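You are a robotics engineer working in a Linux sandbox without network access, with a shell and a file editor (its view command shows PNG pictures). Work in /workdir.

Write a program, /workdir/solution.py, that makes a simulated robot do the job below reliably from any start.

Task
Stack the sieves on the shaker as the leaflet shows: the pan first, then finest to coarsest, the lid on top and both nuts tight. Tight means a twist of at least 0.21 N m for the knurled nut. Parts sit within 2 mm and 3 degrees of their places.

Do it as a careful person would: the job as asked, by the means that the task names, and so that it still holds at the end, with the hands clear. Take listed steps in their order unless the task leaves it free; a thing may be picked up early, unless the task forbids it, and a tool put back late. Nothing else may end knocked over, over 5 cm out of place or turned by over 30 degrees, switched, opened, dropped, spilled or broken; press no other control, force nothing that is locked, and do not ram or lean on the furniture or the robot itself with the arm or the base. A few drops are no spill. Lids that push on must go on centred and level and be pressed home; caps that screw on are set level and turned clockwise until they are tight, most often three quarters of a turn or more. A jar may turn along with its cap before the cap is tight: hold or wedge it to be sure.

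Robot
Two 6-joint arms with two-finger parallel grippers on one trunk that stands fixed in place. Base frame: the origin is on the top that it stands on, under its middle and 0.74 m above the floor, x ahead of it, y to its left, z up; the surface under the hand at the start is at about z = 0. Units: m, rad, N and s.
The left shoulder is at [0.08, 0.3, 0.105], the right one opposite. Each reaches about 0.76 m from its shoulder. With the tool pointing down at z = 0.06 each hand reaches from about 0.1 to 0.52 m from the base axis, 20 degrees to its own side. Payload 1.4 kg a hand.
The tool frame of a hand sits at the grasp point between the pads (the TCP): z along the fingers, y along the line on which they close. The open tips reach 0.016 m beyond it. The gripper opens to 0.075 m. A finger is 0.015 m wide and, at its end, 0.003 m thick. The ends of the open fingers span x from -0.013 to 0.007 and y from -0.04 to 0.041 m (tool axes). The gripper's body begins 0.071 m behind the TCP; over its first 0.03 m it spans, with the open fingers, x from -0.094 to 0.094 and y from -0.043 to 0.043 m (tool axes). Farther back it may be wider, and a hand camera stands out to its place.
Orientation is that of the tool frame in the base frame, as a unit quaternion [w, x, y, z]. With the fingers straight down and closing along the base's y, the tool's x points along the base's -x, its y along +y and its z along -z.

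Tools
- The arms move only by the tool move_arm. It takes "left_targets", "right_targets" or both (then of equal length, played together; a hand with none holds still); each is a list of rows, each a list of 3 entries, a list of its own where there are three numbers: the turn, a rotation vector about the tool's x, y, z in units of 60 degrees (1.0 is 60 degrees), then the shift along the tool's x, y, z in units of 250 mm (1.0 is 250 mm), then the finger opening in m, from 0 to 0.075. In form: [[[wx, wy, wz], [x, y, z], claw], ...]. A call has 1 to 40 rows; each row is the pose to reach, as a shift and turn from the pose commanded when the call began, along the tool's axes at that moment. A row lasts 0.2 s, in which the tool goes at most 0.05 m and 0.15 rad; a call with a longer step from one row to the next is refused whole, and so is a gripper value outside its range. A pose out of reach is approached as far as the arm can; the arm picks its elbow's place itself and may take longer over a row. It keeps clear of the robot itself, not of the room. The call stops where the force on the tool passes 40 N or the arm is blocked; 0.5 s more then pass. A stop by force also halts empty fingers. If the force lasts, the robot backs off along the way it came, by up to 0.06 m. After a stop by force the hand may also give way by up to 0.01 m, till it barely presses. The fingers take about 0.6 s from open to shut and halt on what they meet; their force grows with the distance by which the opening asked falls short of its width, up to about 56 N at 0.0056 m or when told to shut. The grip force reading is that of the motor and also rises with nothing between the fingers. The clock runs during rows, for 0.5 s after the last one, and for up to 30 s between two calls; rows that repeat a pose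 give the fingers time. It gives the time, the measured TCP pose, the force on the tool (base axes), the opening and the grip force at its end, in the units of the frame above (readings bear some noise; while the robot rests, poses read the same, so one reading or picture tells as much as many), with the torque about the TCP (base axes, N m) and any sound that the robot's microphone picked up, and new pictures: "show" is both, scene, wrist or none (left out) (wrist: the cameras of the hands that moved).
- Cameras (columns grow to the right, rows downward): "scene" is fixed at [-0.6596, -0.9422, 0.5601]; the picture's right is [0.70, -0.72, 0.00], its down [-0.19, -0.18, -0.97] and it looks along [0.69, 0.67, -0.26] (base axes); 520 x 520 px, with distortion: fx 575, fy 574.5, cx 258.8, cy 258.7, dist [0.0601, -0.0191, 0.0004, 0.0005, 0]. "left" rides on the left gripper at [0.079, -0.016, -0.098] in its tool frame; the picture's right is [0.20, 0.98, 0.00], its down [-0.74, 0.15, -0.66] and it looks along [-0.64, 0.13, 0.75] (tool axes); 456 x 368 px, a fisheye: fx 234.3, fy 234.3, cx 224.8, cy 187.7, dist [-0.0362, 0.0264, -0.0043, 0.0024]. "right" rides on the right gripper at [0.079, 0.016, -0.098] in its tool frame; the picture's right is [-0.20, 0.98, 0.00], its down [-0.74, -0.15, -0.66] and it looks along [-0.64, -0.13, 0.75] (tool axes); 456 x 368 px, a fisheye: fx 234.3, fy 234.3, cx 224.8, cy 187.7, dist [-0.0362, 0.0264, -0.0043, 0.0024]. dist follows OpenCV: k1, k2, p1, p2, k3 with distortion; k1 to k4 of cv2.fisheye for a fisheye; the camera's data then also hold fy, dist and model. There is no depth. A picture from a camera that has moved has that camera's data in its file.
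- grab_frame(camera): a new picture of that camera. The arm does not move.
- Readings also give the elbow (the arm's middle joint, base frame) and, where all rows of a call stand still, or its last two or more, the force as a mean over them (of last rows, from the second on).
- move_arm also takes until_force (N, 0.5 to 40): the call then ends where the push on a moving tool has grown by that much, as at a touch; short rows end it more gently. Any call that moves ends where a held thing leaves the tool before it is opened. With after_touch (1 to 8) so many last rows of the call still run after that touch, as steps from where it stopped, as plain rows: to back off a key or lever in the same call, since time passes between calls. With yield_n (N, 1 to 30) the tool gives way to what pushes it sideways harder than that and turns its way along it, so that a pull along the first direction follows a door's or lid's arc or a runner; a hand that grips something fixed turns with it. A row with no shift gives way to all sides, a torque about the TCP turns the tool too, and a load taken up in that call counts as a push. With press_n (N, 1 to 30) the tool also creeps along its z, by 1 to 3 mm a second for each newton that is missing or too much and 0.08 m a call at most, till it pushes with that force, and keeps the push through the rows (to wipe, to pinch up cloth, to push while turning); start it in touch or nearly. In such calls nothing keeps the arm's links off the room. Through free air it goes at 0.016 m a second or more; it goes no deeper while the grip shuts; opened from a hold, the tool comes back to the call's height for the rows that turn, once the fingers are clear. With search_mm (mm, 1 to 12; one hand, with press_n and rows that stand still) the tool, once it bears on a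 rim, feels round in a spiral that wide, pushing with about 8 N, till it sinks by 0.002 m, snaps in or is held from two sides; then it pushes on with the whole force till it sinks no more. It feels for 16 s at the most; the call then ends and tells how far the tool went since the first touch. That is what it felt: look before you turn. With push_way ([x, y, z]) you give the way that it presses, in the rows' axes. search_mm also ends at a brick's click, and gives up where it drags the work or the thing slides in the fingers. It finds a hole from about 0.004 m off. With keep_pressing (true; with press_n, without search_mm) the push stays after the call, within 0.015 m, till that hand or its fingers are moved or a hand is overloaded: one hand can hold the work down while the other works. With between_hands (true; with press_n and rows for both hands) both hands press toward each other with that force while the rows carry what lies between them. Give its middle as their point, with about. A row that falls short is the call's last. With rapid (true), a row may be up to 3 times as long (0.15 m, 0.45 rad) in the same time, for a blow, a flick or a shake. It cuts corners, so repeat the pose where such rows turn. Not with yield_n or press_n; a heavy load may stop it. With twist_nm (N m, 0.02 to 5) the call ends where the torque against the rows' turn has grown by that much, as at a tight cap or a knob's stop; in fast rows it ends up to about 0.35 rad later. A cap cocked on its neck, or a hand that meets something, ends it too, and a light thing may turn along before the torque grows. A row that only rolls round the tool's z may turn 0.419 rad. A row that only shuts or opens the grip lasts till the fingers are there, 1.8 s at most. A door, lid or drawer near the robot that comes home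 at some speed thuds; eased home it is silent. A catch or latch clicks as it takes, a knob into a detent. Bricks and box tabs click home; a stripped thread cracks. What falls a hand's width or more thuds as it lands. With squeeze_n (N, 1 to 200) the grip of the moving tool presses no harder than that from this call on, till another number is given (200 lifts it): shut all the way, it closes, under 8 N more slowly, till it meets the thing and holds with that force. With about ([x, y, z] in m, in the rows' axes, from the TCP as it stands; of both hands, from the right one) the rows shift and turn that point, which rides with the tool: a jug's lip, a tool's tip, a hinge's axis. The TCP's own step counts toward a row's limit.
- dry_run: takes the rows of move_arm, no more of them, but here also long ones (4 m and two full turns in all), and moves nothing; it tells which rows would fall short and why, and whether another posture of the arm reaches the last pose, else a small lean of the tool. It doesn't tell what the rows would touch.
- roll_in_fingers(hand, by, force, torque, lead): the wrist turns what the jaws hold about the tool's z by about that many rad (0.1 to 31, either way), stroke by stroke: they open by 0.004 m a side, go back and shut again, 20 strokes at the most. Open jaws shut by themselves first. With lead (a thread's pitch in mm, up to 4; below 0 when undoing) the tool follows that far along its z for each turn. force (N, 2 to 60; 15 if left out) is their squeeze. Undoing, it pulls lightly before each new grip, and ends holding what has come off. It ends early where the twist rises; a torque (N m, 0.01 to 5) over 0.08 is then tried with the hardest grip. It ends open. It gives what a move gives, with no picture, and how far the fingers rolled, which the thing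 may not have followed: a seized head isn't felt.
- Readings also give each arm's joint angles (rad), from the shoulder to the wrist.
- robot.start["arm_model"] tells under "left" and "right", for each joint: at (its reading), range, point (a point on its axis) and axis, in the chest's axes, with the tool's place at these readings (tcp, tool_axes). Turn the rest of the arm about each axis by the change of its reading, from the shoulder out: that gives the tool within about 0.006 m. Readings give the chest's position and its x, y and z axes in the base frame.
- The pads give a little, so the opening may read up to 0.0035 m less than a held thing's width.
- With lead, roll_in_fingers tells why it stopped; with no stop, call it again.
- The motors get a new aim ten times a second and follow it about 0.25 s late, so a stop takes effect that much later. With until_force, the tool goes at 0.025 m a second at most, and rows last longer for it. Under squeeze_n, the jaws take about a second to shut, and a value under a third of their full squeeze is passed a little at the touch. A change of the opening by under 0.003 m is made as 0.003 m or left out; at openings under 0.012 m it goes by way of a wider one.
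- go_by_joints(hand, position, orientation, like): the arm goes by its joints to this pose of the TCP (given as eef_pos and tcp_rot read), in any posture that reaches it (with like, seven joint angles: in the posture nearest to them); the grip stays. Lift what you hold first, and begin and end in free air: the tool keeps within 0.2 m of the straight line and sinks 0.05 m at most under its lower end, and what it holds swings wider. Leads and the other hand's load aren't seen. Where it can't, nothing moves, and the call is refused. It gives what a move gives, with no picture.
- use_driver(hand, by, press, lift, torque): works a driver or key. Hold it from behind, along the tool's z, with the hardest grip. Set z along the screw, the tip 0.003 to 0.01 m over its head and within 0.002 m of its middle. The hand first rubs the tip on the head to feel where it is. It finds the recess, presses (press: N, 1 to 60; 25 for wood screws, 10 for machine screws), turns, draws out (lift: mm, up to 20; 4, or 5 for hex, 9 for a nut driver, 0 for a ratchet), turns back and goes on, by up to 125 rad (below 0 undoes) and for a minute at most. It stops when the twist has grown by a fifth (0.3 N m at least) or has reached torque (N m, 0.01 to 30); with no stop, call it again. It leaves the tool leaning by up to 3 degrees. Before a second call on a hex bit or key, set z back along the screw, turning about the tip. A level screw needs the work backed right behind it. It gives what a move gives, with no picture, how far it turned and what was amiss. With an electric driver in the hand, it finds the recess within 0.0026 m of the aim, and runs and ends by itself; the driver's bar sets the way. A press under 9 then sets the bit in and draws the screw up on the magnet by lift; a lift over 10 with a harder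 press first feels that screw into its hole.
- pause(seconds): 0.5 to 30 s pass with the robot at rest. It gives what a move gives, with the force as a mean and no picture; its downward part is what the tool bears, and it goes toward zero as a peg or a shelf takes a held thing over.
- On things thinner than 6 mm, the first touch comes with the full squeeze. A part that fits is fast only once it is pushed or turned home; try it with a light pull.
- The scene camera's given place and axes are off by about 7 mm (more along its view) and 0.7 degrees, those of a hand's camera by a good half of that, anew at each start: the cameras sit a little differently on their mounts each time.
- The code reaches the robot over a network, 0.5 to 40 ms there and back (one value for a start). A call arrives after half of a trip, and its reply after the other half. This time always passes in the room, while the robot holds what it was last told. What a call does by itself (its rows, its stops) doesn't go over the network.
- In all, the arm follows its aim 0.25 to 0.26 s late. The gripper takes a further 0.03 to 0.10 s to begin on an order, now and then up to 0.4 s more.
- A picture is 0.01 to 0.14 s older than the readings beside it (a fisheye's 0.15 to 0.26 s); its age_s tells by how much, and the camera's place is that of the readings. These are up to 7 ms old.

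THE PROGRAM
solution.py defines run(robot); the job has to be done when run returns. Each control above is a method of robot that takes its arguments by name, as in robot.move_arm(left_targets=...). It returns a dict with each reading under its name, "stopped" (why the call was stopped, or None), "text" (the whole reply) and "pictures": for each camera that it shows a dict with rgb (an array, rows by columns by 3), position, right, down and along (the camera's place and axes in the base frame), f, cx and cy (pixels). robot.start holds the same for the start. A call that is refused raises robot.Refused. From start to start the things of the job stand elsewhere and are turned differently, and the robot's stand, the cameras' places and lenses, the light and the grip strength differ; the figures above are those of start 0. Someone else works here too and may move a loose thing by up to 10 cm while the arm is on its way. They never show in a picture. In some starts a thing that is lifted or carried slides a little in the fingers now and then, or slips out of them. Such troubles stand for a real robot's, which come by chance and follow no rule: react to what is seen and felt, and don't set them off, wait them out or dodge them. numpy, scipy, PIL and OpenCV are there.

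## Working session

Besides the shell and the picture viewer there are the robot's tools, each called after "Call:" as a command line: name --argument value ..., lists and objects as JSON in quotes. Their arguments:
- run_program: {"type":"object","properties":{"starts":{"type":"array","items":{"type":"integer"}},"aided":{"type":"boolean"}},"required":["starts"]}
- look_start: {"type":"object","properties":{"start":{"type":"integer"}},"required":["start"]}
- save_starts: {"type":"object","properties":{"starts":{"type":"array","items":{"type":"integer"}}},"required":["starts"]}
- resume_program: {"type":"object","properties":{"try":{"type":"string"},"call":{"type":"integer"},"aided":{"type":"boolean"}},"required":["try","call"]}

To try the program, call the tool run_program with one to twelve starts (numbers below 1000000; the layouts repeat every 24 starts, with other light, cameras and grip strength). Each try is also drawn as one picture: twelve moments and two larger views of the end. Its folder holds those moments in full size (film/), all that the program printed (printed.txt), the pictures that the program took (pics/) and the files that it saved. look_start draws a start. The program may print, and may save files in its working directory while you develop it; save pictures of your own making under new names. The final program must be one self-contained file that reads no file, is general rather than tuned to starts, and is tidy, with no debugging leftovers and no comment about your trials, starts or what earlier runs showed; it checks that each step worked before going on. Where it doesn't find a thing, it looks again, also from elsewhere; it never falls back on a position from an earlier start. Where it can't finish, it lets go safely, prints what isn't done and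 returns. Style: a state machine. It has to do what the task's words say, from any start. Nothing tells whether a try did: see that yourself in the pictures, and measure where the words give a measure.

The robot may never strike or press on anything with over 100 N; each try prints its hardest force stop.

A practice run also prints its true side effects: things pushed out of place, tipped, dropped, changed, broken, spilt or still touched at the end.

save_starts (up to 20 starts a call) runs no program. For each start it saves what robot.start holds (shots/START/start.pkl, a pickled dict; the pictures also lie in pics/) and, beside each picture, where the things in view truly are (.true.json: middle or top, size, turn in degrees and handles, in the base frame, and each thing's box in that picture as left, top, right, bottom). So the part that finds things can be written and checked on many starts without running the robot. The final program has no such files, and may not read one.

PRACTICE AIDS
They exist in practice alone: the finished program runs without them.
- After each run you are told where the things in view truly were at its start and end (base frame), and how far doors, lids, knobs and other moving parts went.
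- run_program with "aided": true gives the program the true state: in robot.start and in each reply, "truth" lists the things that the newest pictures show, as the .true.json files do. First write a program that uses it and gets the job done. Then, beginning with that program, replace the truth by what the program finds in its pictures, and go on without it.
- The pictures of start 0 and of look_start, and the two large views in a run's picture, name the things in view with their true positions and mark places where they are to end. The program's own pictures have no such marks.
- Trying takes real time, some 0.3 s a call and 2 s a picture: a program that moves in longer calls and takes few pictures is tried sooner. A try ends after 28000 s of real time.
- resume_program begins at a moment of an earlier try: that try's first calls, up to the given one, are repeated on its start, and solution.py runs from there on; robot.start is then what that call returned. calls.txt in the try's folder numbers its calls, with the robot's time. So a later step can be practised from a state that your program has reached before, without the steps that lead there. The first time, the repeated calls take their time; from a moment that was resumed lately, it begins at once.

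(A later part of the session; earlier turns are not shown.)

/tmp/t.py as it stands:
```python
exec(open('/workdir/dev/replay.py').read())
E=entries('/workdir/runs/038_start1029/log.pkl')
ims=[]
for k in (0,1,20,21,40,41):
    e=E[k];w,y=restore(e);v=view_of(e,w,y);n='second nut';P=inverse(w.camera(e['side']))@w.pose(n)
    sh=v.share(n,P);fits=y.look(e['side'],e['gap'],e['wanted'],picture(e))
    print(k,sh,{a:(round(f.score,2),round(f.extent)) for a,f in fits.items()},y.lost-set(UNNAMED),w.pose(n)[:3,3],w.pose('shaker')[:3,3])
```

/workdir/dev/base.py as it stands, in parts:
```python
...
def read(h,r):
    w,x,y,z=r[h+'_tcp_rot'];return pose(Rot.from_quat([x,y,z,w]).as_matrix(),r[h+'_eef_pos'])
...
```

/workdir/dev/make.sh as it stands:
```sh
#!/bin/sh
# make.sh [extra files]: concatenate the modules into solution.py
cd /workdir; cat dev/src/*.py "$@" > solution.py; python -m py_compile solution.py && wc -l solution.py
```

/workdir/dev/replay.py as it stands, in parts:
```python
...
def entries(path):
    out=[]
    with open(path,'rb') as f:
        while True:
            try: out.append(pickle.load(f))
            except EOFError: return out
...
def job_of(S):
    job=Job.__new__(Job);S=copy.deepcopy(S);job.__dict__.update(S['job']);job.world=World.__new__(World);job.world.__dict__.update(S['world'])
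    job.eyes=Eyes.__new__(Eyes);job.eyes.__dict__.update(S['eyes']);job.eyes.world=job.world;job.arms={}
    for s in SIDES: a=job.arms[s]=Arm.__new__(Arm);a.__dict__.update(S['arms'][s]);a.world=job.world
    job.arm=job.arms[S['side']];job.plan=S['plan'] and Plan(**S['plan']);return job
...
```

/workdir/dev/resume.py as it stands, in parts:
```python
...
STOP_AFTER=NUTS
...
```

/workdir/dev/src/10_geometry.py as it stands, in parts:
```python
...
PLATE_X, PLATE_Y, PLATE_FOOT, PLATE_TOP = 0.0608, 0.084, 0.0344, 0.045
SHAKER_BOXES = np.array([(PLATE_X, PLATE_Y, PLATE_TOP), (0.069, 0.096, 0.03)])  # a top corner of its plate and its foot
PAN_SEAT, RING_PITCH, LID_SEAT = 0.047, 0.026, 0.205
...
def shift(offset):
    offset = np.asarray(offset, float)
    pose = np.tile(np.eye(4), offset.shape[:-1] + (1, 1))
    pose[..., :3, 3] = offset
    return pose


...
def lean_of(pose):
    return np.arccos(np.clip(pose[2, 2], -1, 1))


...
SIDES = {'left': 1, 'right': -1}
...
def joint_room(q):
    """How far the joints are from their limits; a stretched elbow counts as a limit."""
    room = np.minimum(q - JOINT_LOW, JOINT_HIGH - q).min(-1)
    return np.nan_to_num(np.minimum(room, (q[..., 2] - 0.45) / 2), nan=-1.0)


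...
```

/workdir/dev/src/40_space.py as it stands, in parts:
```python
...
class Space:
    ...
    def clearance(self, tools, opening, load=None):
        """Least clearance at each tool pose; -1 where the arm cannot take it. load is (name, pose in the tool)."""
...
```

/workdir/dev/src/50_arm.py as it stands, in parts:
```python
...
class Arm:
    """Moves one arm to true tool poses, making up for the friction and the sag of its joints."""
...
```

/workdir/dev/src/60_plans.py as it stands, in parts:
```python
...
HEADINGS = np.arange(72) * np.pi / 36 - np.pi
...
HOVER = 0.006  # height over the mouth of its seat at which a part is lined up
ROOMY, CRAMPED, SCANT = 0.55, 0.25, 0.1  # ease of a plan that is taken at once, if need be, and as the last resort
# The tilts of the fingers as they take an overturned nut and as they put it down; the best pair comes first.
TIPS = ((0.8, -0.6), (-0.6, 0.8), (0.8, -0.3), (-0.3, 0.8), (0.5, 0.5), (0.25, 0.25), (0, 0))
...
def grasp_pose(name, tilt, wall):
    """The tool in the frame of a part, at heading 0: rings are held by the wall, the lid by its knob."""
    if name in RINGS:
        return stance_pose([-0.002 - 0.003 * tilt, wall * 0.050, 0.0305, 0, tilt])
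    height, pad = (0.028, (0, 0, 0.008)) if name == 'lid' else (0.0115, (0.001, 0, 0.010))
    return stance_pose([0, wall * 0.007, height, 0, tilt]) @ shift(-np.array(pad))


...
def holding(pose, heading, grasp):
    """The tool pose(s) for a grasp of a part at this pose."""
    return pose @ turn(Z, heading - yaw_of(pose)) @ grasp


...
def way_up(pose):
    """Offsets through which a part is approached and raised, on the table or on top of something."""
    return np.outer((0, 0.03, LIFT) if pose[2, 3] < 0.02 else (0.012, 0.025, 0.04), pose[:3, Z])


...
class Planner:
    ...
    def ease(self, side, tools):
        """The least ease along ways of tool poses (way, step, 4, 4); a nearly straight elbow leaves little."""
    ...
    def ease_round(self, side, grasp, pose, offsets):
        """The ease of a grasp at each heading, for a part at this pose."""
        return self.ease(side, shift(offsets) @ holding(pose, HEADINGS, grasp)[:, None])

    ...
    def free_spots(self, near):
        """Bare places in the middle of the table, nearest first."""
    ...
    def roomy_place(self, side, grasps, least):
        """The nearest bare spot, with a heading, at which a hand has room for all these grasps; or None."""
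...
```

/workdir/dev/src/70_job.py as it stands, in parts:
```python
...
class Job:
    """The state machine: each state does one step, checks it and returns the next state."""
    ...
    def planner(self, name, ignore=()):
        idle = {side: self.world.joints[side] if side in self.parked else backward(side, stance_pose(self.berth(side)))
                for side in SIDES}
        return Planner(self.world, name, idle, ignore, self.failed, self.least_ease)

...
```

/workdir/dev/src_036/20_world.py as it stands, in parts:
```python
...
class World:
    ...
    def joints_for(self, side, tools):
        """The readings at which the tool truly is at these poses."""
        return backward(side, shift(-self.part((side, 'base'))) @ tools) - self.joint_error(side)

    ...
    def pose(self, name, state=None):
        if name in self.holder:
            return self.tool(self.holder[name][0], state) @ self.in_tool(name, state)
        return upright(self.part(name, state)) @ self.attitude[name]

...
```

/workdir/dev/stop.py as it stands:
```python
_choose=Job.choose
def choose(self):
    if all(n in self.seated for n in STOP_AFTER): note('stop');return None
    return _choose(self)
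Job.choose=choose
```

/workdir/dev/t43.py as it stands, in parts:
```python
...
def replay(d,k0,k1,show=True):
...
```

View /workdir/view/a.png

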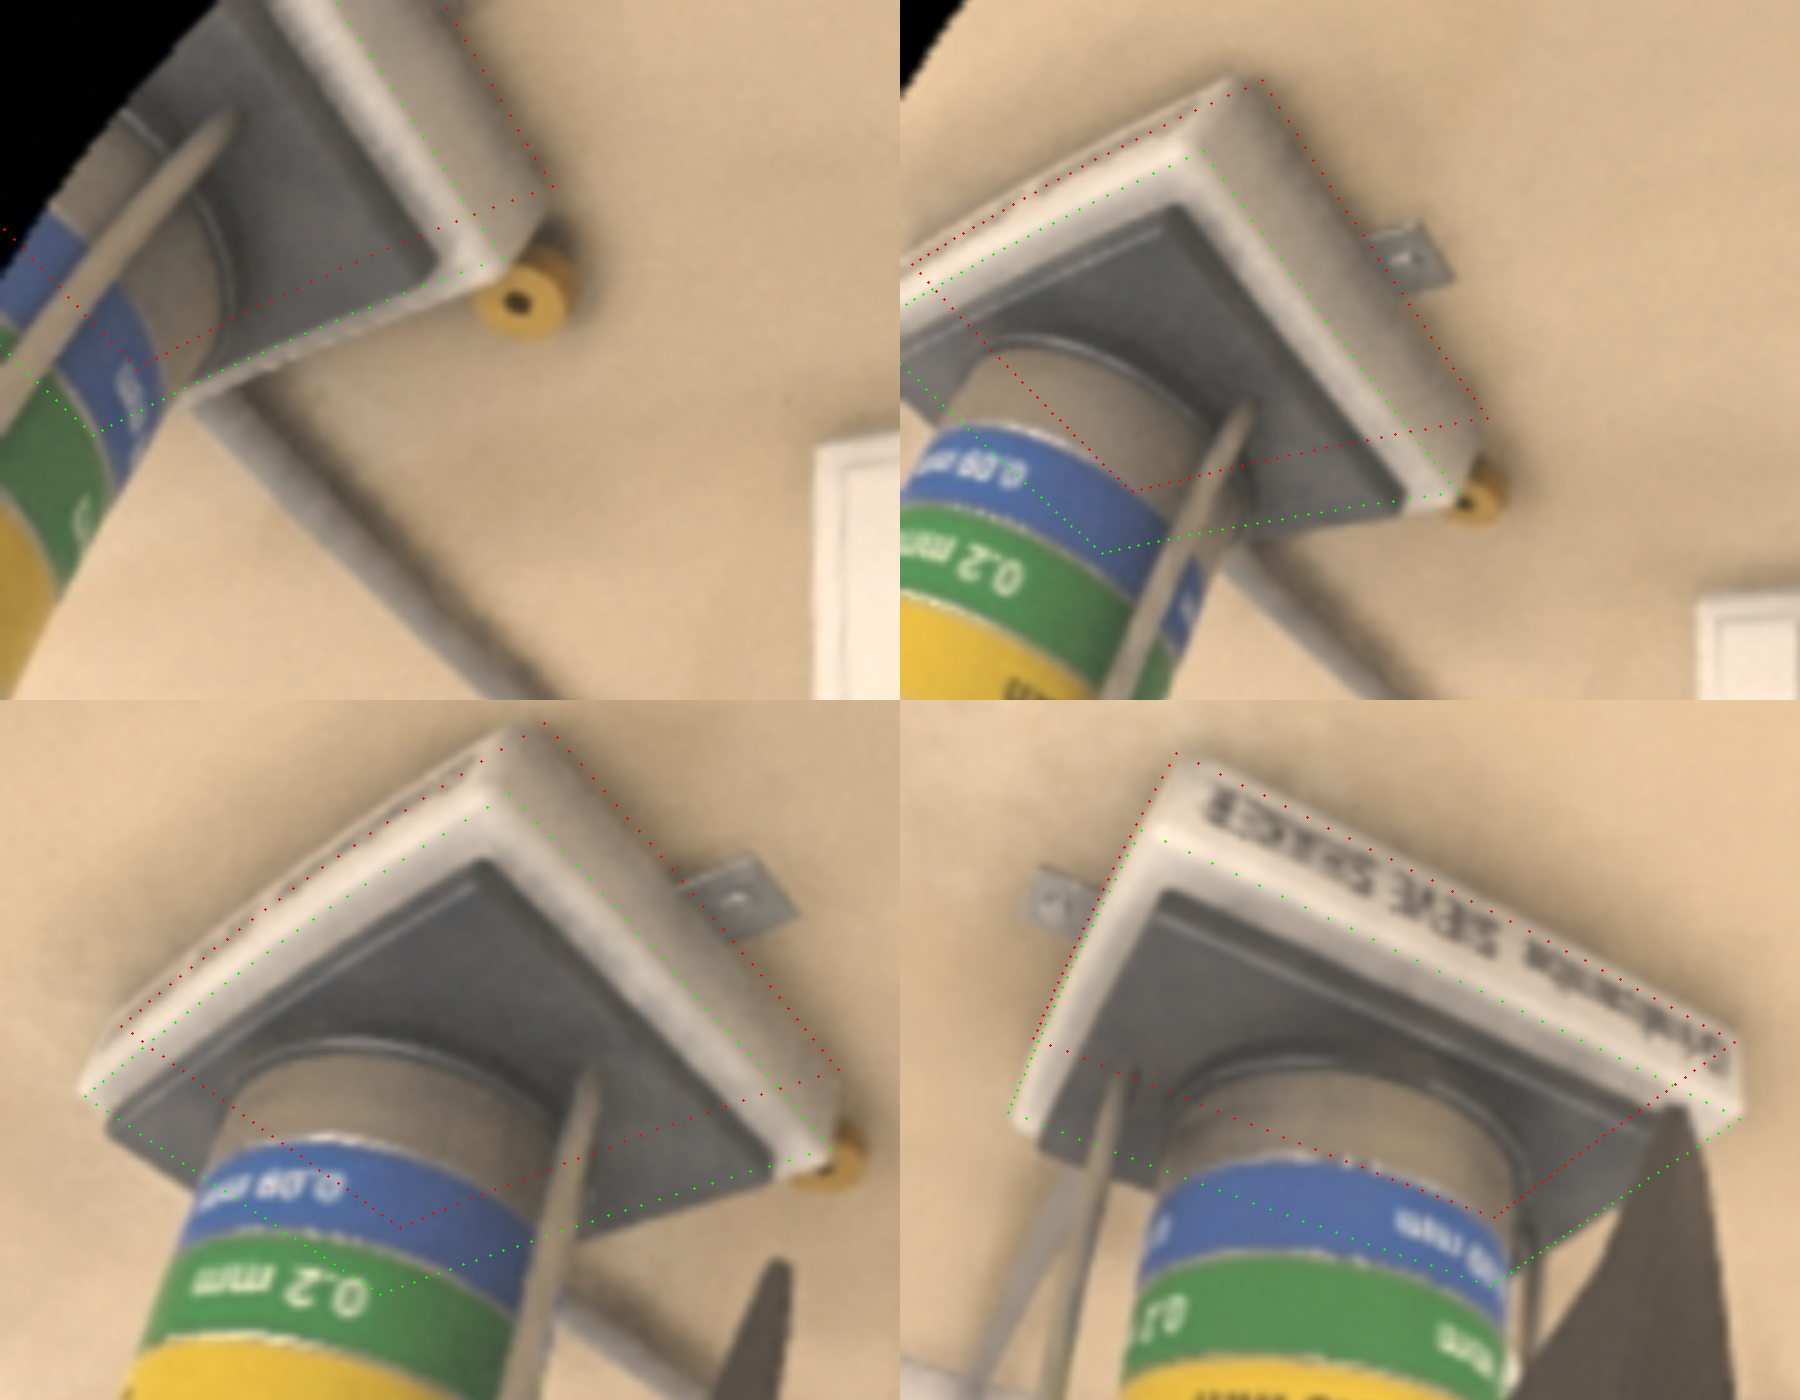

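```bash
cd /workdir; export OMP_NUM_THREADS=1 OPENBLAS_NUM_THREADS=1; sed -i 's/(0.069, 0.096, 0.03)\])/(0.073, 0.095, 0.03)])/' dev/src/10_geometry.py; python /tmp/t.py | cut -c1-120; cat > /tmp/t3.py <<'EOF'
exec(open('/workdir/dev/replay.py').read())
S=[s for s in entries('/workdir/runs/036_start1029/snaps.pkl') if s['call']==398 and s['state']=='choose'][0]
job=job_of(S);job.failed=[];job.least_ease=SCANT
P=job.planner('second nut');pose=P.pose
for side,tilt,wall in P.grasps:
    tools=shift(way_up(pose))@holding(pose,HEADINGS,grasp_pose('second nut',tilt,wall))[:,None]
    q=job.world.joints_for(side,tools);room=joint_room(q).min(1)
    cl=P.spaces[side].clearance(tools.reshape(-1,4,4),P.how.opening).reshape(72,-1)
    e=P.ease(side,tools);k=e.argmax();k2=cl.min(1).argmax()
    if cl[k2].min()>-.003: print(side,tilt,wall,f'best ease {e[k]:.2f} h {HEADINGS[k]:.2f} room {room[k]:.3f} q2 {q[k,:,2]} cl {cl[k]*1000} | best cl {cl[k2]*1000} h {HEADINGS[k2]:.2f} room {room[k2]:.3f}')
EOF
python /tmp/t3.py
```

```text
0 0.7356949590375865 {'second nut': (np.float64(0.87), 96), 'green sieve': (np.float64(0.57), 207), 'blue sieve': (np.fl
1 0.5943979059492998 {'second nut': (np.float64(0.87), 88), 'green sieve': (np.float64(0.58), 119)} set() [ 0.4638 -0.00
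20 0.7533152945308846 {'second nut': (np.float64(0.9), 95), 'yellow sieve': (np.float64(0.53), 130), 'blue sieve': (np.f
21 0.5910844927429681 {'second nut': (np.float64(0.73), 96), 'green sieve': (np.float64(0.6), 85)} set() [ 0.4641 -0.004
40 0.7533152945308846 {'second nut': (np.float64(0.92), 96), 'green sieve': (np.float64(0.63), 208), 'blue sieve': (np.f
41 0.5327604329004425 {'second nut': (np.float64(0.66), 97), 'green sieve': (np.float64(0.61), 70)} set() [ 0.4643 -0.00
left 0.3 0 best ease -0.02 h -0.17 room 0.069 q2 [0.9956 0.8674 0.5882] cl [-1.023  -1.3614 -1.8123] | best cl [-1.8096  4.8464  4.3844] h -0.26 room 0.081
left 0.3 1 best ease 0.04 h -0.17 room 0.100 q2 [1.0284 0.9054 0.6504] cl [1.1044 2.4294 1.9663] | best cl [1.1044 2.4294 1.9663] h -0.17 room 0.100
right 0.47 1 best ease -0.11 h -0.17 room 0.184 q2 [1.1154 1.013  0.8188] cl [-2.8569  6.0181 13.8241] | best cl [-2.8569  6.0181 13.8241] h -0.17 room 0.184
```

```bash
cd /workdir; export OMP_NUM_THREADS=1 OPENBLAS_NUM_THREADS=1; sed -i 's/ROOMY, CRAMPED, SCANT = 0.55, 0.25, 0.1 /ROOMY, CRAMPED, SCANT = 0.55, 0.25, 0.02 /' dev/src/60_plans.py; cat >> dev/resume.py <<'EOF'
_find=Job.find
def find(self):
    FINDS.append(1)
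    return None if len(FINDS)>2 else _find(self)
FINDS=[];Job.find=find
EOF
./dev/make.sh dev/logger.py dev/resume.py dev/stop.py; awk 'length>120' dev/src/*.py
```

```text
2371 solution.py
```

Call:
resume_program --try "036_start1029" --call 398 --aided true

```text
start 1029: the program ran to its end; ended at 1086 s after 66 calls; force stops 0; side effects: none; picture: runs/039_start1029/film.png
truly, at the start (base frame, m): sieve pan middle [0.165, -0.464, 0.017], turned 70.0 degrees; blue sieve middle [0.157, -0.065, 0.017], turned -162.0 degrees; green sieve middle [0.298, -0.297, 0.017], turned 167.0 degrees; yellow sieve middle [0.39, 0.352, 0.017], turned -54.0 degrees; red sieve middle [0.295, 0.146, 0.017], turned 176.0 degrees; black sieve middle [0.451, 0.074, 0.017], turned 81.0 degrees; clamp lid middle [0.529, -0.267, 0.019], turned -157.0 degrees; knurled nut middle [0.512, -0.03, 0.008], turned -45.0 degrees; knurled nut middle [0.227, -0.2, 0.008], turned -108.0 degrees; leaflet middle [0.631, 0.255, 0.133], turned -88.0 degrees
truly, at the end (base frame, m): sieve pan middle [0.368, -0.09, 0.064], turned -141.0 degrees; blue sieve middle [0.369, -0.09, 0.09], turned -110.0 degrees; green sieve middle [0.368, -0.09, 0.116], turned -124.0 degrees; yellow sieve middle [0.368, -0.09, 0.142], turned 178.0 degrees; red sieve middle [0.368, -0.09, 0.168], turned 172.0 degrees; black sieve middle [0.369, -0.09, 0.194], turned 97.0 degrees; clamp lid middle [0.368, -0.09, 0.224], turned -90.0 degrees; knurled nut middle [0.368, -0.02, 0.242], turned -27.0 degrees; knurled nut middle [0.368, -0.16, 0.242], turned -81.0 degrees; leaflet middle [0.631, 0.255, 0.133], turned -88.0 degrees
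The second nut is in its place.
Not done: the first nut is not tight; the second nut is not tight.
```

```bash
cd /workdir; cut -c1-220 runs/039_start1029/notes.txt | head -70
```

```text
 935.7 resumed 935.7 935.7 [array([0., 0., 0., 0., 0., 0.]), array([0., 0., 0., 0., 0., 0.])]
 935.7 > choose #398
 935.7 > approach #398 second nut left tilt 0.30 h -0.17->-0.17 ease 0.04 0 [0.42 0.08]
 950.9 look0 l sec:0.85/2   | true [ 0.461 -0.012  0.008] yaw -63.0 tilt 0
 950.9 > take #400
 959.1 look1 l sec:0.89/1   | true [ 0.461 -0.012  0.008] yaw -63.0 tilt 0
 965.3 > lift #405
 967.6 look2 l sec:0.79/1   | true [ 0.46  -0.005  0.078] yaw -60.0 tilt 0
 967.6 > carry #407
 970.0 > set_down #408
 970.0 look3 l sec:0.85/1 sha:0.91/0 pan:0.55/1 blu:0.85/0   | true [0.419 0.068 0.073] yaw -60.0 tilt 1
 972.6 look4 l sec:0.87/1   | true [0.42  0.069 0.023] yaw -60.0 tilt 2
 979.0 > let_go #413
 985.0 > inspect #416
 985.0 look5 l sec:0.92/1 pan:0.68/1 sha:0.90/2 blu:0.85/0   | off 3.2,0.1 aside 3.2 up -1.1 lean 0.3 | true [0.42  0.073 0.008] yaw -60.0 tilt 0
 985.0 > choose #417
 985.0 > approach #417 second nut left tilt 0.82 h -1.40->-0.79 ease 0.72 1 None
 989.1 look6 l sec:0.91/0 blu:0.87/1 gre:0.89/0 sha:0.89/0   | true [0.42  0.073 0.008] yaw -60.0 tilt 0
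 989.1 > take #419
 995.9 look7 l sec:0.69/1 sha:0.65/3 blu:0.88/0   | true [0.42  0.073 0.008] yaw -60.0 tilt 0
1001.6 > lift #424
1004.0 look8 l sec:0.50/1 blu:0.89/1 gre:0.86/0 sha:0.88/0 yel:0.87/0   | true [0.418 0.074 0.074] yaw -60.0 tilt 0
1004.0 > carry #426
1007.8 look9 l sec:0.57/0 lid:0.80/1 red:0.81/0 yel:0.86/0 fir:0.68/0 gre:0.75/2 bla:0.97/0 blu:0.64/0 sha:0.80/0   | true [ 0.338 -0.025  0.275] yaw -26.0 tilt 2
1014.6 > bring_over #430
1016.5 > line_up #431
1016.5 look10 l sec:0.58/0 lid:0.77/4 red:0.83/1 fir:0.65/0 yel:0.76/0 bla:0.96/0   | off -3.3,-1.0 aside 3.5 up 37.3 lean 0.1 | true [ 0.365 -0.022  0.279] yaw -25.0 tilt 1
1023.1 look11 l sec:0.57/0 lid:0.78/1 yel:0.87/0 red:0.81/1 bla:0.92/1 gre:0.66/0   | off -1.8,2.5 aside 3.0 up 18.4 lean 0.1 | true [ 0.367 -0.019  0.26 ] yaw -25.0 tilt 1
1028.1 look12 l sec:0.58/0 lid:0.79/1 red:0.82/0 yel:0.87/0 bla:0.92/0   | off -0.7,1.8 aside 1.9 up 21.0 lean 1.3 | true [ 0.368 -0.019  0.263] yaw -26.0 tilt 2
1028.1 > lower #437
1036.5 look13 l sec:0.54/0 lid:0.77/1 red:0.83/0 yel:0.86/0 bla:0.93/0   | off 3.4,-2.8 aside 4.4 up 15.7 lean 3.1 | true [ 0.372 -0.024  0.258] yaw -26.0 tilt 3
1036.5 > lift #441
1038.7 look14 l sec:0.51/0 lid:0.77/0 fir:0.63/0 red:0.80/0 bla:0.96/0 yel:0.71/0   | true [ 0.371 -0.023  0.278] yaw -26.0 tilt 3
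1038.7 > carry #443
1038.7 > bring_over #443
1040.8 > line_up #444
1040.8 look15 l sec:0.55/0 lid:0.77/0 fir:0.65/0 red:0.83/0 yel:0.82/0 bla:0.95/0   | off 0.3,0.3 aside 0.3 up 36.7 lean 0.5 | true [ 0.369 -0.021  0.278] yaw -26.0 tilt 1
1047.5 look16 l sec:0.59/0 lid:0.78/1 yel:0.87/0 red:0.83/0 bla:0.92/0 gre:0.64/0   | off -3.9,2.9 aside 4.9 up 18.8 lean 0.7 | true [ 0.365 -0.018  0.261] yaw -26.0 tilt 2
1052.4 look17 l sec:0.56/0 lid:0.76/1 red:0.83/0 yel:0.87/0 bla:0.93/0 gre:0.60/0   | off -3.9,2.4 aside 4.6 up 21.2 lean 0.8 | true [ 0.365 -0.018  0.263] yaw -26.0 tilt 2
1062.0 look18 l sec:0.59/0 lid:0.78/0 red:0.83/0 yel:0.86/0 bla:0.92/0 gre:0.57/0   | off -2.3,2.9 aside 3.7 up 22.0 lean 1.0 | true [ 0.366 -0.018  0.264] yaw -26.0 tilt 2
1071.4 look19 l sec:0.58/0 lid:0.78/0 yel:0.87/0 red:0.84/0 bla:0.93/0 gre:0.68/0   | off -3.1,2.5 aside 4.0 up 16.4 lean 0.5 | true [ 0.365 -0.018  0.258] yaw -26.0 tilt 1
1071.4 > lower #456
1080.1 look20 l sec:0.51/0 lid:0.75/2 yel:0.88/0 fir:0.51/0 red:0.85/0 gre:0.82/0 bla:0.91/0 sha:0.78/0   | off -0.5,0.8 aside 0.9 up 0.0 lean 0.3 | true [ 0.368 -0.02   0.242] yaw -27.0 tilt 0
1080.1 > let_go #460
1086.1 > inspect #463
1086.1 look21 l lid:0.77/1 sec:0.84/0 fir:0.69/0 red:0.80/0 bla:0.94/0 yel:0.77/0   | off -0.6,0.4 aside 0.7 up 0.4 lean 0.9 | true [ 0.368 -0.02   0.242] yaw -27.0 tilt 0
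1086.1 > choose #464
1086.1 stop
```

```bash
cd /workdir; ./dev/make.sh dev/logger.py
```

```text
2355 solution.py
```

Call:
run_program --starts '[100,101,102,104,108,111,112,113,115,116,117,118]' --aided true

```text
start 100: the program ran to its end; ended at 1310 s after 507 calls; force stops 0; side effects: none; picture: runs/040_start100/film.png
truly, at the start (base frame, m): sieve pan middle [0.168, -0.097, 0.017], turned 109.0 degrees; blue sieve middle [0.309, 0.394, 0.017], turned -56.0 degrees; green sieve middle [0.149, 0.13, 0.017], turned 102.0 degrees; yellow sieve middle [0.478, 0.401, 0.017], turned 99.0 degrees; red sieve middle [0.191, 0.568, 0.017], turned -112.0 degrees; black sieve middle [0.538, 0.22, 0.017], turned -121.0 degrees; clamp lid middle [0.422, -0.118, 0.019], turned 180.0 degrees; knurled nut middle [0.156, 0.253, 0.008], turned 82.0 degrees; knurled nut middle [0.298, 0.499, 0.008], turned 179.0 degrees; leaflet middle [0.667, 0.54, 0.133], turned -90.0 degrees
truly, at the end (base frame, m): sieve pan middle [0.368, 0.21, 0.064], turned -141.0 degrees; blue sieve middle [0.368, 0.21, 0.09], turned -76.0 degrees; green sieve middle [0.369, 0.209, 0.116], turned -111.0 degrees; yellow sieve middle [0.369, 0.21, 0.142], turned 60.0 degrees; red sieve middle [0.368, 0.209, 0.168], turned 83.0 degrees; black sieve middle [0.368, 0.21, 0.194], turned -88.0 degrees; clamp lid middle [0.368, 0.21, 0.224], turned -90.0 degrees; knurled nut middle [0.368, 0.14, 0.234], turned -38.0 degrees; knurled nut middle [0.368, 0.28, 0.235], turned -145.0 degrees
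Setback in carry: stopped in row 7 (left hand): the held thing left the tool; the commanded pose is now the measured one.
The pan is in its place.
The blue sieve is in its place.
The green sieve is in its place.
The yellow sieve is in its place.
The red sieve is in its place.
The black sieve is in its place.
The lid is in its place.
The first nut is in its place.
The second nut is in its place.
The sieves are stacked, and the lid is clamped.

start 101: the program ran to its end; ended at 1216 s after 476 calls; force stops 0; side effects: none; picture: runs/040_start101/film.png
truly, at the start (base frame, m): sieve pan middle [0.247, -0.349, 0.017], turned -81.0 degrees; blue sieve middle [0.191, 0.138, 0.017], turned 35.0 degrees; green sieve middle [0.188, -0.073, 0.017], turned -102.0 degrees; yellow sieve middle [0.524, 0.025, 0.017], turned 153.0 degrees; red sieve middle [0.29, 0.336, 0.017], turned -96.0 degrees; black sieve middle [0.463, 0.182, 0.017], turned 116.0 degrees; clamp lid middle [0.513, -0.294, 0.019], turned -98.0 degrees; knurled nut middle [0.442, 0.349, 0.008], turned 159.0 degrees; knurled nut middle [0.329, -0.17, 0.008], turned -142.0 degrees; leaflet middle [0.658, 0.359, 0.133], turned -89.0 degrees
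truly, at the end (base frame, m): sieve pan middle [0.368, 0.01, 0.064], turned 35.0 degrees; blue sieve middle [0.368, 0.01, 0.09], turned -29.0 degrees; green sieve middle [0.368, 0.01, 0.116], turned -71.0 degrees; yellow sieve middle [0.368, 0.009, 0.142], turned 176.0 degrees; red sieve middle [0.368, 0.01, 0.168], turned 144.0 degrees; black sieve middle [0.368, 0.01, 0.194], turned 128.0 degrees; clamp lid middle [0.368, 0.009, 0.224], turned -90.0 degrees; knurled nut middle [0.368, 0.08, 0.234], turned -170.0 degrees; knurled nut middle [0.368, -0.06, 0.234], turned 107.0 degrees
The pan is in its place.
The blue sieve is in its place.
The green sieve is in its place.
The yellow sieve is in its place.
The red sieve is in its place.
The black sieve is in its place.
The lid is in its place.
The second nut is in its place.
Setback in carry: stopped in row 11 (left hand): the held thing left the tool; the commanded pose is now the measured one.
The first nut is in its place.
The sieves are stacked, and the lid is clamped.

start 102: the program ran to its end; ended at 1194 s after 468 calls; force stops 0; side effects: none; picture: runs/040_start102/film.png
truly, at the start (base frame, m): sieve pan middle [0.35, -0.613, 0.017], turned 113.0 degrees; blue sieve middle [0.118, -0.141, 0.017], turned 154.0 degrees; green sieve middle [0.211, -0.367, 0.017], turned 115.0 degrees; yellow sieve middle [0.442, 0.189, 0.017], turned 156.0 degrees; red sieve middle [0.256, 0.18, 0.017], turned -164.0 degrees; black sieve middle [0.422, 0.028, 0.017], turned -173.0 degrees; clamp lid middle [0.539, -0.434, 0.019], turned 175.0 degrees; knurled nut middle [0.42, -0.36, 0.008], turned 74.0 degrees; knurled nut middle [0.192, 0.046, 0.008], turned -147.0 degrees; leaflet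 middle [0.669, 0.153, 0.133], turned -90.0 degrees
truly, at the end (base frame, m): sieve pan middle [0.368, -0.19, 0.064], turned 141.0 degrees; blue sieve middle [0.369, -0.19, 0.09], turned -129.0 degrees; green sieve middle [0.369, -0.19, 0.116], turned -127.0 degrees; yellow sieve middle [0.369, -0.19, 0.142], turned 163.0 degrees; red sieve middle [0.368, -0.19, 0.168], turned 142.0 degrees; black sieve middle [0.368, -0.19, 0.194], turned -173.0 degrees; clamp lid middle [0.368, -0.19, 0.224], turned -90.0 degrees; knurled nut middle [0.368, -0.12, 0.234], turned 88.0 degrees; knurled nut middle [0.368, -0.26, 0.234], turned -18.0 degrees
The pan is in its place.
The blue sieve is in its place.
The green sieve is in its place.
The yellow sieve is in its place.
The red sieve is in its place.
The black sieve is in its place.
The lid is in its place.
The first nut is in its place.
The second nut is in its place.
The sieves are stacked, and the lid is clamped.

start 104: the program ran to its end; ended at 1465 s after 572 calls; force stops 0; side effects: none; picture: runs/040_start104/film.png
truly, at the start (base frame, m): sieve pan middle [0.249, -0.261, 0.017], turned 8.0 degrees; blue sieve middle [0.288, 0.274, 0.017], turned -107.0 degrees; green sieve middle [0.216, -0.116, 0.017], turned 120.0 degrees; yellow sieve middle [0.418, 0.47, 0.017], turned -82.0 degrees; red sieve middle [0.162, 0.431, 0.017], turned 91.0 degrees; black sieve middle [0.444, 0.253, 0.017], turned -65.0 degrees; clamp lid middle [0.519, -0.168, 0.019], turned -123.0 degrees; knurled nut middle [0.185, 0.2, 0.008], turned 95.0 degrees; knurled nut middle [0.173, 0.007, 0.008], turned 15.0 degrees; leaflet middle [0.65, 0.434, 0.133], turned -91.0 degrees
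truly, at the end (base frame, m): sieve pan middle [0.368, 0.06, 0.064], turned 88.0 degrees; blue sieve middle [0.368, 0.06, 0.09], turned -179.0 degrees; green sieve middle [0.368, 0.06, 0.116], turned 142.0 degrees; yellow sieve middle [0.368, 0.06, 0.142], turned -176.0 degrees; red sieve middle [0.368, 0.059, 0.168], turned -72.0 degrees; black sieve middle [0.368, 0.06, 0.194], turned -64.0 degrees; clamp lid middle [0.368, 0.06, 0.224], turned -90.0 degrees; knurled nut middle [0.368, 0.13, 0.234], turned 171.0 degrees
The pan is in its place.
The blue sieve is in its place.
The green sieve is in its place.
The yellow sieve is in its place.
The red sieve is in its place.
The black sieve is in its place.
Setback in lift: stopped in row 7 (left hand): the held thing left the tool; the commanded pose is now the measured one.
The lid is in its place.
The first nut is in its place.
Setback in carry: stopped in row 9 (right hand): the held thing left the tool; the commanded pose is now the measured one.
Setback in carry: stopped in row 8 (left hand): the held thing left the tool; the commanded pose is now the measured one.
The second nut is in its place.
The sieves are stacked, and the lid is clamped.

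start 108: the program ran to its end; ended at 1139 s after 450 calls; force stops 0; side effects: none; picture: runs/040_start108/film.png
truly, at the start (base frame, m): sieve pan middle [0.353, -0.238, 0.017], turned -180.0 degrees; blue sieve middle [0.208, 0.447, 0.017], turned -44.0 degrees; green sieve middle [0.307, 0.014, 0.017], turned 152.0 degrees; yellow sieve middle [0.417, 0.597, 0.017], turned 112.0 degrees; red sieve middle [0.165, 0.609, 0.017], turned -123.0 degrees; black sieve middle [0.374, 0.422, 0.017], turned 73.0 degrees; clamp lid middle [0.494, -0.102, 0.019], turned 8.0 degrees; knurled nut middle [0.227, 0.281, 0.008], turned 108.0 degrees; knurled nut middle [0.141, 0.166, 0.008], turned 111.0 degrees
truly, at the end (base frame, m): sieve pan middle [0.368, 0.21, 0.064], turned -173.0 degrees; blue sieve middle [0.368, 0.21, 0.09], turned -173.0 degrees; green sieve middle [0.368, 0.21, 0.116], turned 153.0 degrees; yellow sieve middle [0.368, 0.21, 0.142], turned 53.0 degrees; red sieve middle [0.368, 0.21, 0.168], turned 63.0 degrees; black sieve middle [0.368, 0.21, 0.194], turned 35.0 degrees; clamp lid middle [0.367, 0.21, 0.224], turned 90.0 degrees; knurled nut middle [0.368, 0.14, 0.234], turned 157.0 degrees; knurled nut middle [0.368, 0.28, 0.234], turned -124.0 degrees
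The pan is in its place.
The blue sieve is in its place.
The green sieve is in its place.
The yellow sieve is in its place.
The red sieve is in its place.
The black sieve is in its place.
The lid is in its place.
The first nut is in its place.
The second nut is in its place.
The sieves are stacked, and the lid is clamped.

start 111: the program ran to its end; ended at 1289 s after 507 calls; force stops 0; side effects: none; picture: runs/040_start111/film.png
truly, at the start (base frame, m): sieve pan middle [0.237, -0.051, 0.017], turned 95.0 degrees; blue sieve middle [0.131, 0.462, 0.017], turned 83.0 degrees; green sieve middle [0.294, 0.113, 0.017], turned 5.0 degrees; yellow sieve middle [0.411, 0.534, 0.017], turned 11.0 degrees; red sieve middle [0.176, 0.621, 0.017], turned -120.0 degrees; black sieve middle [0.529, 0.354, 0.017], turned 180.0 degrees; clamp lid middle [0.459, 0.08, 0.019], turned -101.0 degrees; knurled nut middle [0.175, 0.312, 0.008], turned 168.0 degrees; knurled nut middle [0.21, 0.203, 0.008], turned -179.0 degrees
truly, at the end (base frame, m): sieve pan middle [0.369, 0.31, 0.064], turned 168.0 degrees; blue sieve middle [0.368, 0.31, 0.09], turned -73.0 degrees; green sieve middle [0.368, 0.31, 0.116], turned 34.0 degrees; yellow sieve middle [0.369, 0.31, 0.142], turned 7.0 degrees; red sieve middle [0.369, 0.31, 0.168], turned -120.0 degrees; black sieve middle [0.368, 0.31, 0.194], turned 90.0 degrees; clamp lid middle [0.367, 0.31, 0.224], turned -90.0 degrees; knurled nut middle [0.368, 0.38, 0.234], turned -6.0 degrees; knurled nut middle [0.368, 0.24, 0.235], turned 156.0 degrees
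The pan is in its place.
The blue sieve is in its place.
The green sieve is in its place.
The yellow sieve is in its place.
The red sieve is in its place.
The black sieve is in its place.
The lid is in its place.
The first nut is in its place.
Setback in carry: stopped in row 22 (left hand): the held thing left the tool; the commanded pose is now the measured one.
Setback in carry: stopped in row 4 (left hand): the held thing left the tool; the commanded pose is now the measured one.
The second nut is in its place.
The sieves are stacked, and the lid is clamped.

start 112: the program ran to its end; ended at 1164 s after 455 calls; force stops 0; side effects: none; picture: runs/040_start112/film.png
truly, at the start (base frame, m): sieve pan middle [0.23, -0.358, 0.017], turned -20.0 degrees; blue sieve middle [0.204, 0.103, 0.017], turned 134.0 degrees; green sieve middle [0.163, -0.161, 0.017], turned -102.0 degrees; yellow sieve middle [0.449, 0.26, 0.017], turned -19.0 degrees; red sieve middle [0.268, 0.285, 0.017], turned -14.0 degrees; black sieve middle [0.481, 0.081, 0.017], turned -14.0 degrees; clamp lid middle [0.495, -0.376, 0.019], turned 139.0 degrees; knurled nut middle [0.493, -0.1, 0.008], turned -122.0 degrees; knurled nut middle [0.339, -0.237, 0.008], turned -119.0 degrees; leaflet middle [0.667, 0.24, 0.133], turned -90.0 degrees
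truly, at the end (base frame, m): blue sieve middle [0.368, -0.09, 0.09], turned 78.0 degrees; green sieve middle [0.368, -0.091, 0.116], turned -40.0 degrees; yellow sieve middle [0.369, -0.091, 0.142], turned -92.0 degrees; red sieve middle [0.368, -0.09, 0.168], turned -110.0 degrees; black sieve middle [0.368, -0.09, 0.194], turned -8.0 degrees; clamp lid middle [0.368, -0.09, 0.224], turned -90.0 degrees
The pan is in its place.
The blue sieve is in its place.
The green sieve is in its place.
The yellow sieve is in its place.
The red sieve is in its place.
The black sieve is in its place.
The lid is in its place.
The second nut is in its place.
The first nut is in its place.
The sieves are stacked, and the lid is clamped.

start 113: the program ran to its end; ended at 1167 s after 464 calls; force stops 0; side effects: none; picture: runs/040_start113/film.png
truly, at the start (base frame, m): sieve pan middle [0.337, -0.008, 0.017], turned 93.0 degrees; blue sieve middle [0.533, 0.254, 0.017], turned 123.0 degrees; green sieve middle [0.142, 0.123, 0.017], turned 9.0 degrees; yellow sieve middle [0.43, 0.489, 0.017], turned -16.0 degrees; red sieve middle [0.273, 0.388, 0.017], turned -106.0 degrees; black sieve middle [0.114, 0.535, 0.017], turned 165.0 degrees; clamp lid middle [0.518, -0.066, 0.019], turned -140.0 degrees; knurled nut middle [0.203, 0.277, 0.008], turned 87.0 degrees; knurled nut middle [0.257, 0.292, 0.008], turned 14.0 degrees; leaflet middle [0.666, 0.556, 0.133], turned -90.0 degrees
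truly, at the end (base frame, m): sieve pan middle [0.368, 0.21, 0.064], turned 97.0 degrees; blue sieve middle [0.369, 0.21, 0.09], turned 28.0 degrees; green sieve middle [0.368, 0.21, 0.116], turned 163.0 degrees; yellow sieve middle [0.369, 0.21, 0.142], turned -128.0 degrees; red sieve middle [0.368, 0.21, 0.168], turned -115.0 degrees; black sieve middle [0.368, 0.21, 0.194], turned -12.0 degrees; clamp lid middle [0.367, 0.21, 0.224], turned -90.0 degrees; knurled nut middle [0.368, 0.28, 0.234], turned -79.0 degrees; knurled nut middle [0.368, 0.14, 0.234], turned -25.0 degrees
The pan is in its place.
The blue sieve is in its place.
The green sieve is in its place.
The yellow sieve is in its place.
The red sieve is in its place.
The black sieve is in its place.
The lid is in its place.
The first nut is in its place.
The second nut is in its place.
The sieves are stacked, and the lid is clamped.

start 115: the program ran to its end; ended at 1293 s after 507 calls; force stops 0; side effects: none; picture: runs/040_start115/film.png
truly, at the start (base frame, m): sieve pan middle [0.269, -0.37, 0.017], turned -60.0 degrees; blue sieve middle [0.299, 0.187, 0.017], turned -15.0 degrees; green sieve middle [0.381, -0.2, 0.017], turned -170.0 degrees; yellow sieve middle [0.49, 0.384, 0.017], turned 99.0 degrees; red sieve middle [0.239, 0.422, 0.017], turned 26.0 degrees; black sieve middle [0.489, 0.238, 0.017], turned -91.0 degrees; clamp lid middle [0.581, -0.254, 0.019], turned 35.0 degrees; knurled nut middle [0.172, 0.059, 0.008], turned 160.0 degrees; knurled nut middle [0.143, 0.162, 0.008], turned 78.0 degrees; leaflet middle [0.667, 0.399, 0.133], turned -91.0 degrees
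truly, at the end (base frame, m): sieve pan middle [0.368, 0.01, 0.064], turned 49.0 degrees; blue sieve middle [0.368, 0.011, 0.09], turned -15.0 degrees; green sieve middle [0.368, 0.011, 0.116], turned -172.0 degrees; yellow sieve middle [0.367, 0.01, 0.142], turned 75.0 degrees; red sieve middle [0.367, 0.01, 0.168], turned -121.0 degrees; black sieve middle [0.368, 0.01, 0.194], turned -90.0 degrees; clamp lid middle [0.368, 0.01, 0.224], turned 90.0 degrees; knurled nut middle [0.368, -0.06, 0.235], turned 109.0 degrees
The pan is in its place.
The blue sieve is in its place.
The green sieve is in its place.
The yellow sieve is in its place.
The red sieve is in its place.
Setback in lift: stopped in row 6 (left hand): the held thing left the tool; the commanded pose is now the measured one.
The black sieve is in its place.
The lid is in its place.
The first nut is in its place.
The second nut is in its place.
The sieves are stacked, and the lid is clamped.

start 116: the program ran to its end; ended at 1251 s after 493 calls; force stops 0; side effects: none; picture: runs/040_start116/film.png
truly, at the start (base frame, m): sieve pan middle [0.264, -0.26, 0.017], turned 147.0 degrees; blue sieve middle [0.506, 0.114, 0.017], turned -135.0 degrees; green sieve middle [0.272, -0.078, 0.017], turned 13.0 degrees; yellow sieve middle [0.453, 0.493, 0.017], turned -151.0 degrees; red sieve middle [0.169, 0.462, 0.017], turned 33.0 degrees; black sieve middle [0.381, 0.327, 0.017], turned -15.0 degrees; clamp lid middle [0.458, -0.195, 0.019], turned 117.0 degrees; knurled nut middle [0.157, 0.02, 0.008], turned -97.0 degrees; knurled nut middle [0.178, 0.079, 0.008], turned 1.0 degrees; leaflet middle [0.661, 0.432, 0.133], turned -90.0 degrees
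truly, at the end (base frame, m): sieve pan middle [0.369, 0.11, 0.064], turned -133.0 degrees; blue sieve middle [0.368, 0.11, 0.09], turned -37.0 degrees; green sieve middle [0.368, 0.11, 0.116], turned 11.0 degrees; yellow sieve middle [0.368, 0.11, 0.142], turned 154.0 degrees; red sieve middle [0.368, 0.11, 0.168], turned -134.0 degrees; black sieve middle [0.368, 0.11, 0.194], turned -17.0 degrees; clamp lid middle [0.368, 0.11, 0.224], turned 90.0 degrees; knurled nut middle [0.368, 0.18, 0.234], turned 6.0 degrees
Setback in lift: stopped in row 9 (right hand): the held thing left the tool; the commanded pose is now the measured one.
The pan is in its place.
The blue sieve is in its place.
The green sieve is in its place.
The yellow sieve is in its place.
The red sieve is in its place.
The black sieve is in its place.
The lid is in its place.
The first nut is in its place.
The second nut is in its place.
The sieves are stacked, and the lid is clamped.

start 117: the program ran to its end; ended at 815 s after 367 calls; force stops 0; side effects: none; picture: runs/040_start117/film.png
truly, at the start (base frame, m): sieve pan middle [0.165, -0.464, 0.017], turned 70.0 degrees; blue sieve middle [0.157, -0.065, 0.017], turned -162.0 degrees; green sieve middle [0.298, -0.297, 0.017], turned 167.0 degrees; yellow sieve middle [0.39, 0.352, 0.017], turned -54.0 degrees; red sieve middle [0.295, 0.146, 0.017], turned 176.0 degrees; black sieve middle [0.451, 0.074, 0.017], turned 81.0 degrees; clamp lid middle [0.529, -0.267, 0.019], turned -157.0 degrees; knurled nut middle [0.512, -0.03, 0.008], turned -45.0 degrees; knurled nut middle [0.227, -0.2, 0.008], turned -108.0 degrees; leaflet middle [0.631, 0.255, 0.133], turned -88.0 degrees
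truly, at the end (base frame, m): green sieve middle [0.368, -0.09, 0.116], turned -125.0 degrees; yellow sieve middle [0.368, -0.09, 0.142], turned 172.0 degrees; knurled nut middle [0.308, -0.214, 0.008], turned -92.0 degrees
The pan is in its place.
The blue sieve is in its place.
The green sieve is in its place.
The yellow sieve is in its place.
The red sieve is in its place.
The black sieve is in its place.
The lid is in its place.
The first nut is in its place.
Setback in lift: stopped in row 9 (right hand): the held thing left the tool; the commanded pose is now the measured one.
There is no way to bring the second nut to its place.
There is no way to bring the second nut to its place.
There is no way to bring the second nut to its place.
There is no way to bring the second nut to its place.
Not done: the second nut is not in its place; the first nut is not tight; the second nut is not tight.

start 118: the program ran to its end; ended at 1178 s after 468 calls; force stops 0; side effects: none; picture: runs/040_start118/film.png
truly, at the start (base frame, m): sieve pan middle [0.243, -0.232, 0.017], turned -134.0 degrees; blue sieve middle [0.212, 0.239, 0.017], turned -71.0 degrees; green sieve middle [0.186, -0.016, 0.017], turned 95.0 degrees; yellow sieve middle [0.454, 0.468, 0.017], turned -171.0 degrees; red sieve middle [0.21, 0.415, 0.017], turned -31.0 degrees; black sieve middle [0.424, 0.312, 0.017], turned 46.0 degrees; clamp lid middle [0.424, -0.199, 0.019], turned 123.0 degrees; knurled nut middle [0.162, 0.079, 0.008], turned -44.0 degrees; knurled nut middle [0.515, -0.02, 0.008], turned 73.0 degrees; leaflet middle [0.664, 0.419, 0.133], turned -89.0 degrees
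truly, at the end (base frame, m): sieve pan middle [0.368, 0.11, 0.064], turned -39.0 degrees; blue sieve middle [0.368, 0.11, 0.09], turned -171.0 degrees; green sieve middle [0.369, 0.109, 0.116], turned 129.0 degrees; yellow sieve middle [0.368, 0.11, 0.142], turned 128.0 degrees; red sieve middle [0.368, 0.11, 0.168], turned 176.0 degrees; black sieve middle [0.368, 0.11, 0.194], turned 45.0 degrees; clamp lid middle [0.367, 0.11, 0.224], turned 90.0 degrees; knurled nut middle [0.368, 0.18, 0.234], turned -63.0 degrees; knurled nut middle [0.368, 0.04, 0.235], turned 118.0 degrees
The pan is in its place.
The blue sieve is in its place.
The green sieve is in its place.
The yellow sieve is in its place.
The red sieve is in its place.
The black sieve is in its place.
Setback in lift: stopped in row 9 (left hand): the arm was blocked; the commanded pose is now the measured one.
The lid is in its place.
The second nut is in its place.
The first nut is in its place.
The sieves are stacked, and the lid is clamped.
```

```bash
cd /workdir; awk '/EXC/{f=1} f' runs/040_start117/notes.txt | cut -c1-220 | head -70; grep -n "approach" runs/040_start117/notes.txt | tail -3
```

```text
 776.9 EXC Setback('stopped in row 9 (right hand): the held thing left the tool; the commanded pose is now the measured one')
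 776.9 > recover #354
 778.8 > retreat #356
 778.8 look120 r sha:0.75/1 blu:0.89/0 gre:0.85/0 sec:0.84/0   | true [ 0.308 -0.214  0.008] yaw -92.0 tilt 180
 778.8 > choose #357
 778.8 > find #357
 787.7 look121 r yel:0.90/1 gre:0.83/2 blu:0.86/0 lid:0.77/1 red:0.93/1 sha:0.83/2 bla:0.95/2 sec:0.88/0  
 787.7 > choose #359
 787.7 > find #359
 794.5 look122 r yel:0.90/0 gre:0.83/0 blu:0.87/0 lid:0.76/1 red:0.92/0 sha:0.83/1 bla:0.94/1 sec:0.88/0  
 794.5 > choose #361
 794.5 > find #361
 802.0 look123 r yel:0.89/7 gre:0.80/0 blu:0.87/0 lid:0.77/2 red:0.92/0 sha:0.84/1 bla:0.95/0 sec:0.88/0  
 802.0 > choose #363
 802.0 > find #363
 808.4 look124 r yel:0.89/2 gre:0.81/1 blu:0.88/0 lid:0.78/1 red:0.92/0 sha:0.84/2 bla:0.96/1 sec:0.88/0  
 808.4 > choose #365
 808.4 > finish #365
 815.3 look125 r   
204: 622.2 > approach #286 lid right tilt 0.84 h 1.48->1.13 ease 1.00 0 None
222: 686.3 > approach #314 first nut left tilt 0.82 h -1.13->-0.79 ease 0.73 1 None
245: 757.1 > approach #346 second nut right tilt 0.70 h 1.57->0.44 ease 0.74 -1 None
```

```bash
cd /workdir; export OMP_NUM_THREADS=1 OPENBLAS_NUM_THREADS=1; cat > /tmp/t3.py <<'EOF'
exec(open('/workdir/dev/replay.py').read())
for call in (357,359):
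  S=[s for s in entries('/workdir/runs/040_start117/snaps.pkl') if s['call']==call and s['state']=='choose'][0]
  job=job_of(S);job.failed=[]
  P=job.planner('second nut');pose=P.pose;print(pose,lean_of(pose),job.least_ease,job.world.pose('shaker')[:3,3],sorted(job.world.known))
  both=[grasp_pose(P.name,t,0) for t in TIPS[0]]
  for side in SIDES:
    print(side,P.roomy_place(side,both,.42))
    best=[]
    for spot in P.free_spots(pose[:2,3]):
        there=shift([*spot,0]);e=np.array([P.ease_round(side,g,there,way_up(there)) for g in both]);k=e.min(0).argmax();best.append((e.min(0)[k],*spot,HEADINGS[k],*e[:,k]))
    print(np.array(sorted(best)[::-1][:6]))
EOF
python /tmp/t3.py
```

```text
[[-1.      0.0002  0.0091  0.316 ]
 [ 0.0003  0.9999  0.0103 -0.209 ]
 [-0.0091  0.0103 -0.9999  0.015 ]
 [ 0.      0.      0.      1.    ]] 3.127881138018836 0.25 [ 0.3734 -0.0843  0.0003] ['black sieve', 'blue sieve', 'first nut', 'green sieve', 'lid', 'pan', 'red sieve', 'second nut', 'shaker', 'yellow sieve']
left (array([0.26, 0.04]), np.float64(-2.356194490192345))
[[ 0.7623  0.34    0.36   -1.2217  0.7701  0.7623]
 [ 0.7623  0.34    0.24   -1.6581  0.7682  0.7623]
 [ 0.7411  0.26    0.12   -2.1817  0.7411  0.7623]
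 [ 0.7275  0.3     0.36   -1.1345  0.7292  0.7275]
 [ 0.7141  0.34    0.28   -1.4835  0.8433  0.7141]
 [ 0.709   0.38    0.32   -1.3963  0.8433  0.709 ]]
right None
[[ 0.3568  0.26   -0.48   -2.1817  0.3568  0.3684]
 [ 0.3559  0.3    -0.44    0.9599  0.3559  0.3603]
 [ 0.3418  0.3    -0.4    -1.8326  0.4015  0.3418]
 [ 0.3333  0.22   -0.48    0.6109  0.3494  0.3333]
 [ 0.3041  0.26   -0.2    -0.9599  0.3594  0.3041]
 [ 0.3035  0.3    -0.36   -1.6581  0.4528  0.3035]]
[[-1.      0.      0.0009  0.3157]
 [ 0.      1.     -0.0045 -0.2093]
 [-0.0009 -0.0045 -1.      0.015 ]
 [ 0.      0.      0.      1.    ]] 3.137056986767865 0.02 [ 0.3734 -0.0844  0.0003] ['black sieve', 'blue sieve', 'first nut', 'green sieve', 'lid', 'pan', 'red sieve', 'second nut', 'shaker', 'yellow sieve']
left (array([0.26, 0.04]), np.float64(-2.356194490192345))
[[ 0.7623  0.34    0.36   -1.2217  0.7704  0.7623]
 [ 0.7623  0.34    0.24   -1.6581  0.7685  0.7623]
 [ 0.7413  0.26    0.12   -2.1817  0.7413  0.7623]
 [ 0.7279  0.3     0.36   -1.1345  0.7296  0.7279]
 [ 0.7144  0.34    0.28   -1.4835  0.8433  0.7144]
 [ 0.7093  0.38    0.32   -1.3963  0.8433  0.7093]]
right None
[[ 0.3448  0.26   -0.48   -2.1817  0.3448  0.3563]
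 [ 0.3439  0.3    -0.44    0.9599  0.3439  0.3482]
 [ 0.3296  0.3    -0.4    -1.8326  0.3896  0.3296]
 [ 0.3212  0.22   -0.48    0.6109  0.3571  0.3212]
 [ 0.2919  0.26   -0.2    -0.9599  0.3477  0.2919]
 [ 0.2914  0.3    -0.36   -1.6581  0.4409  0.2914]]
```

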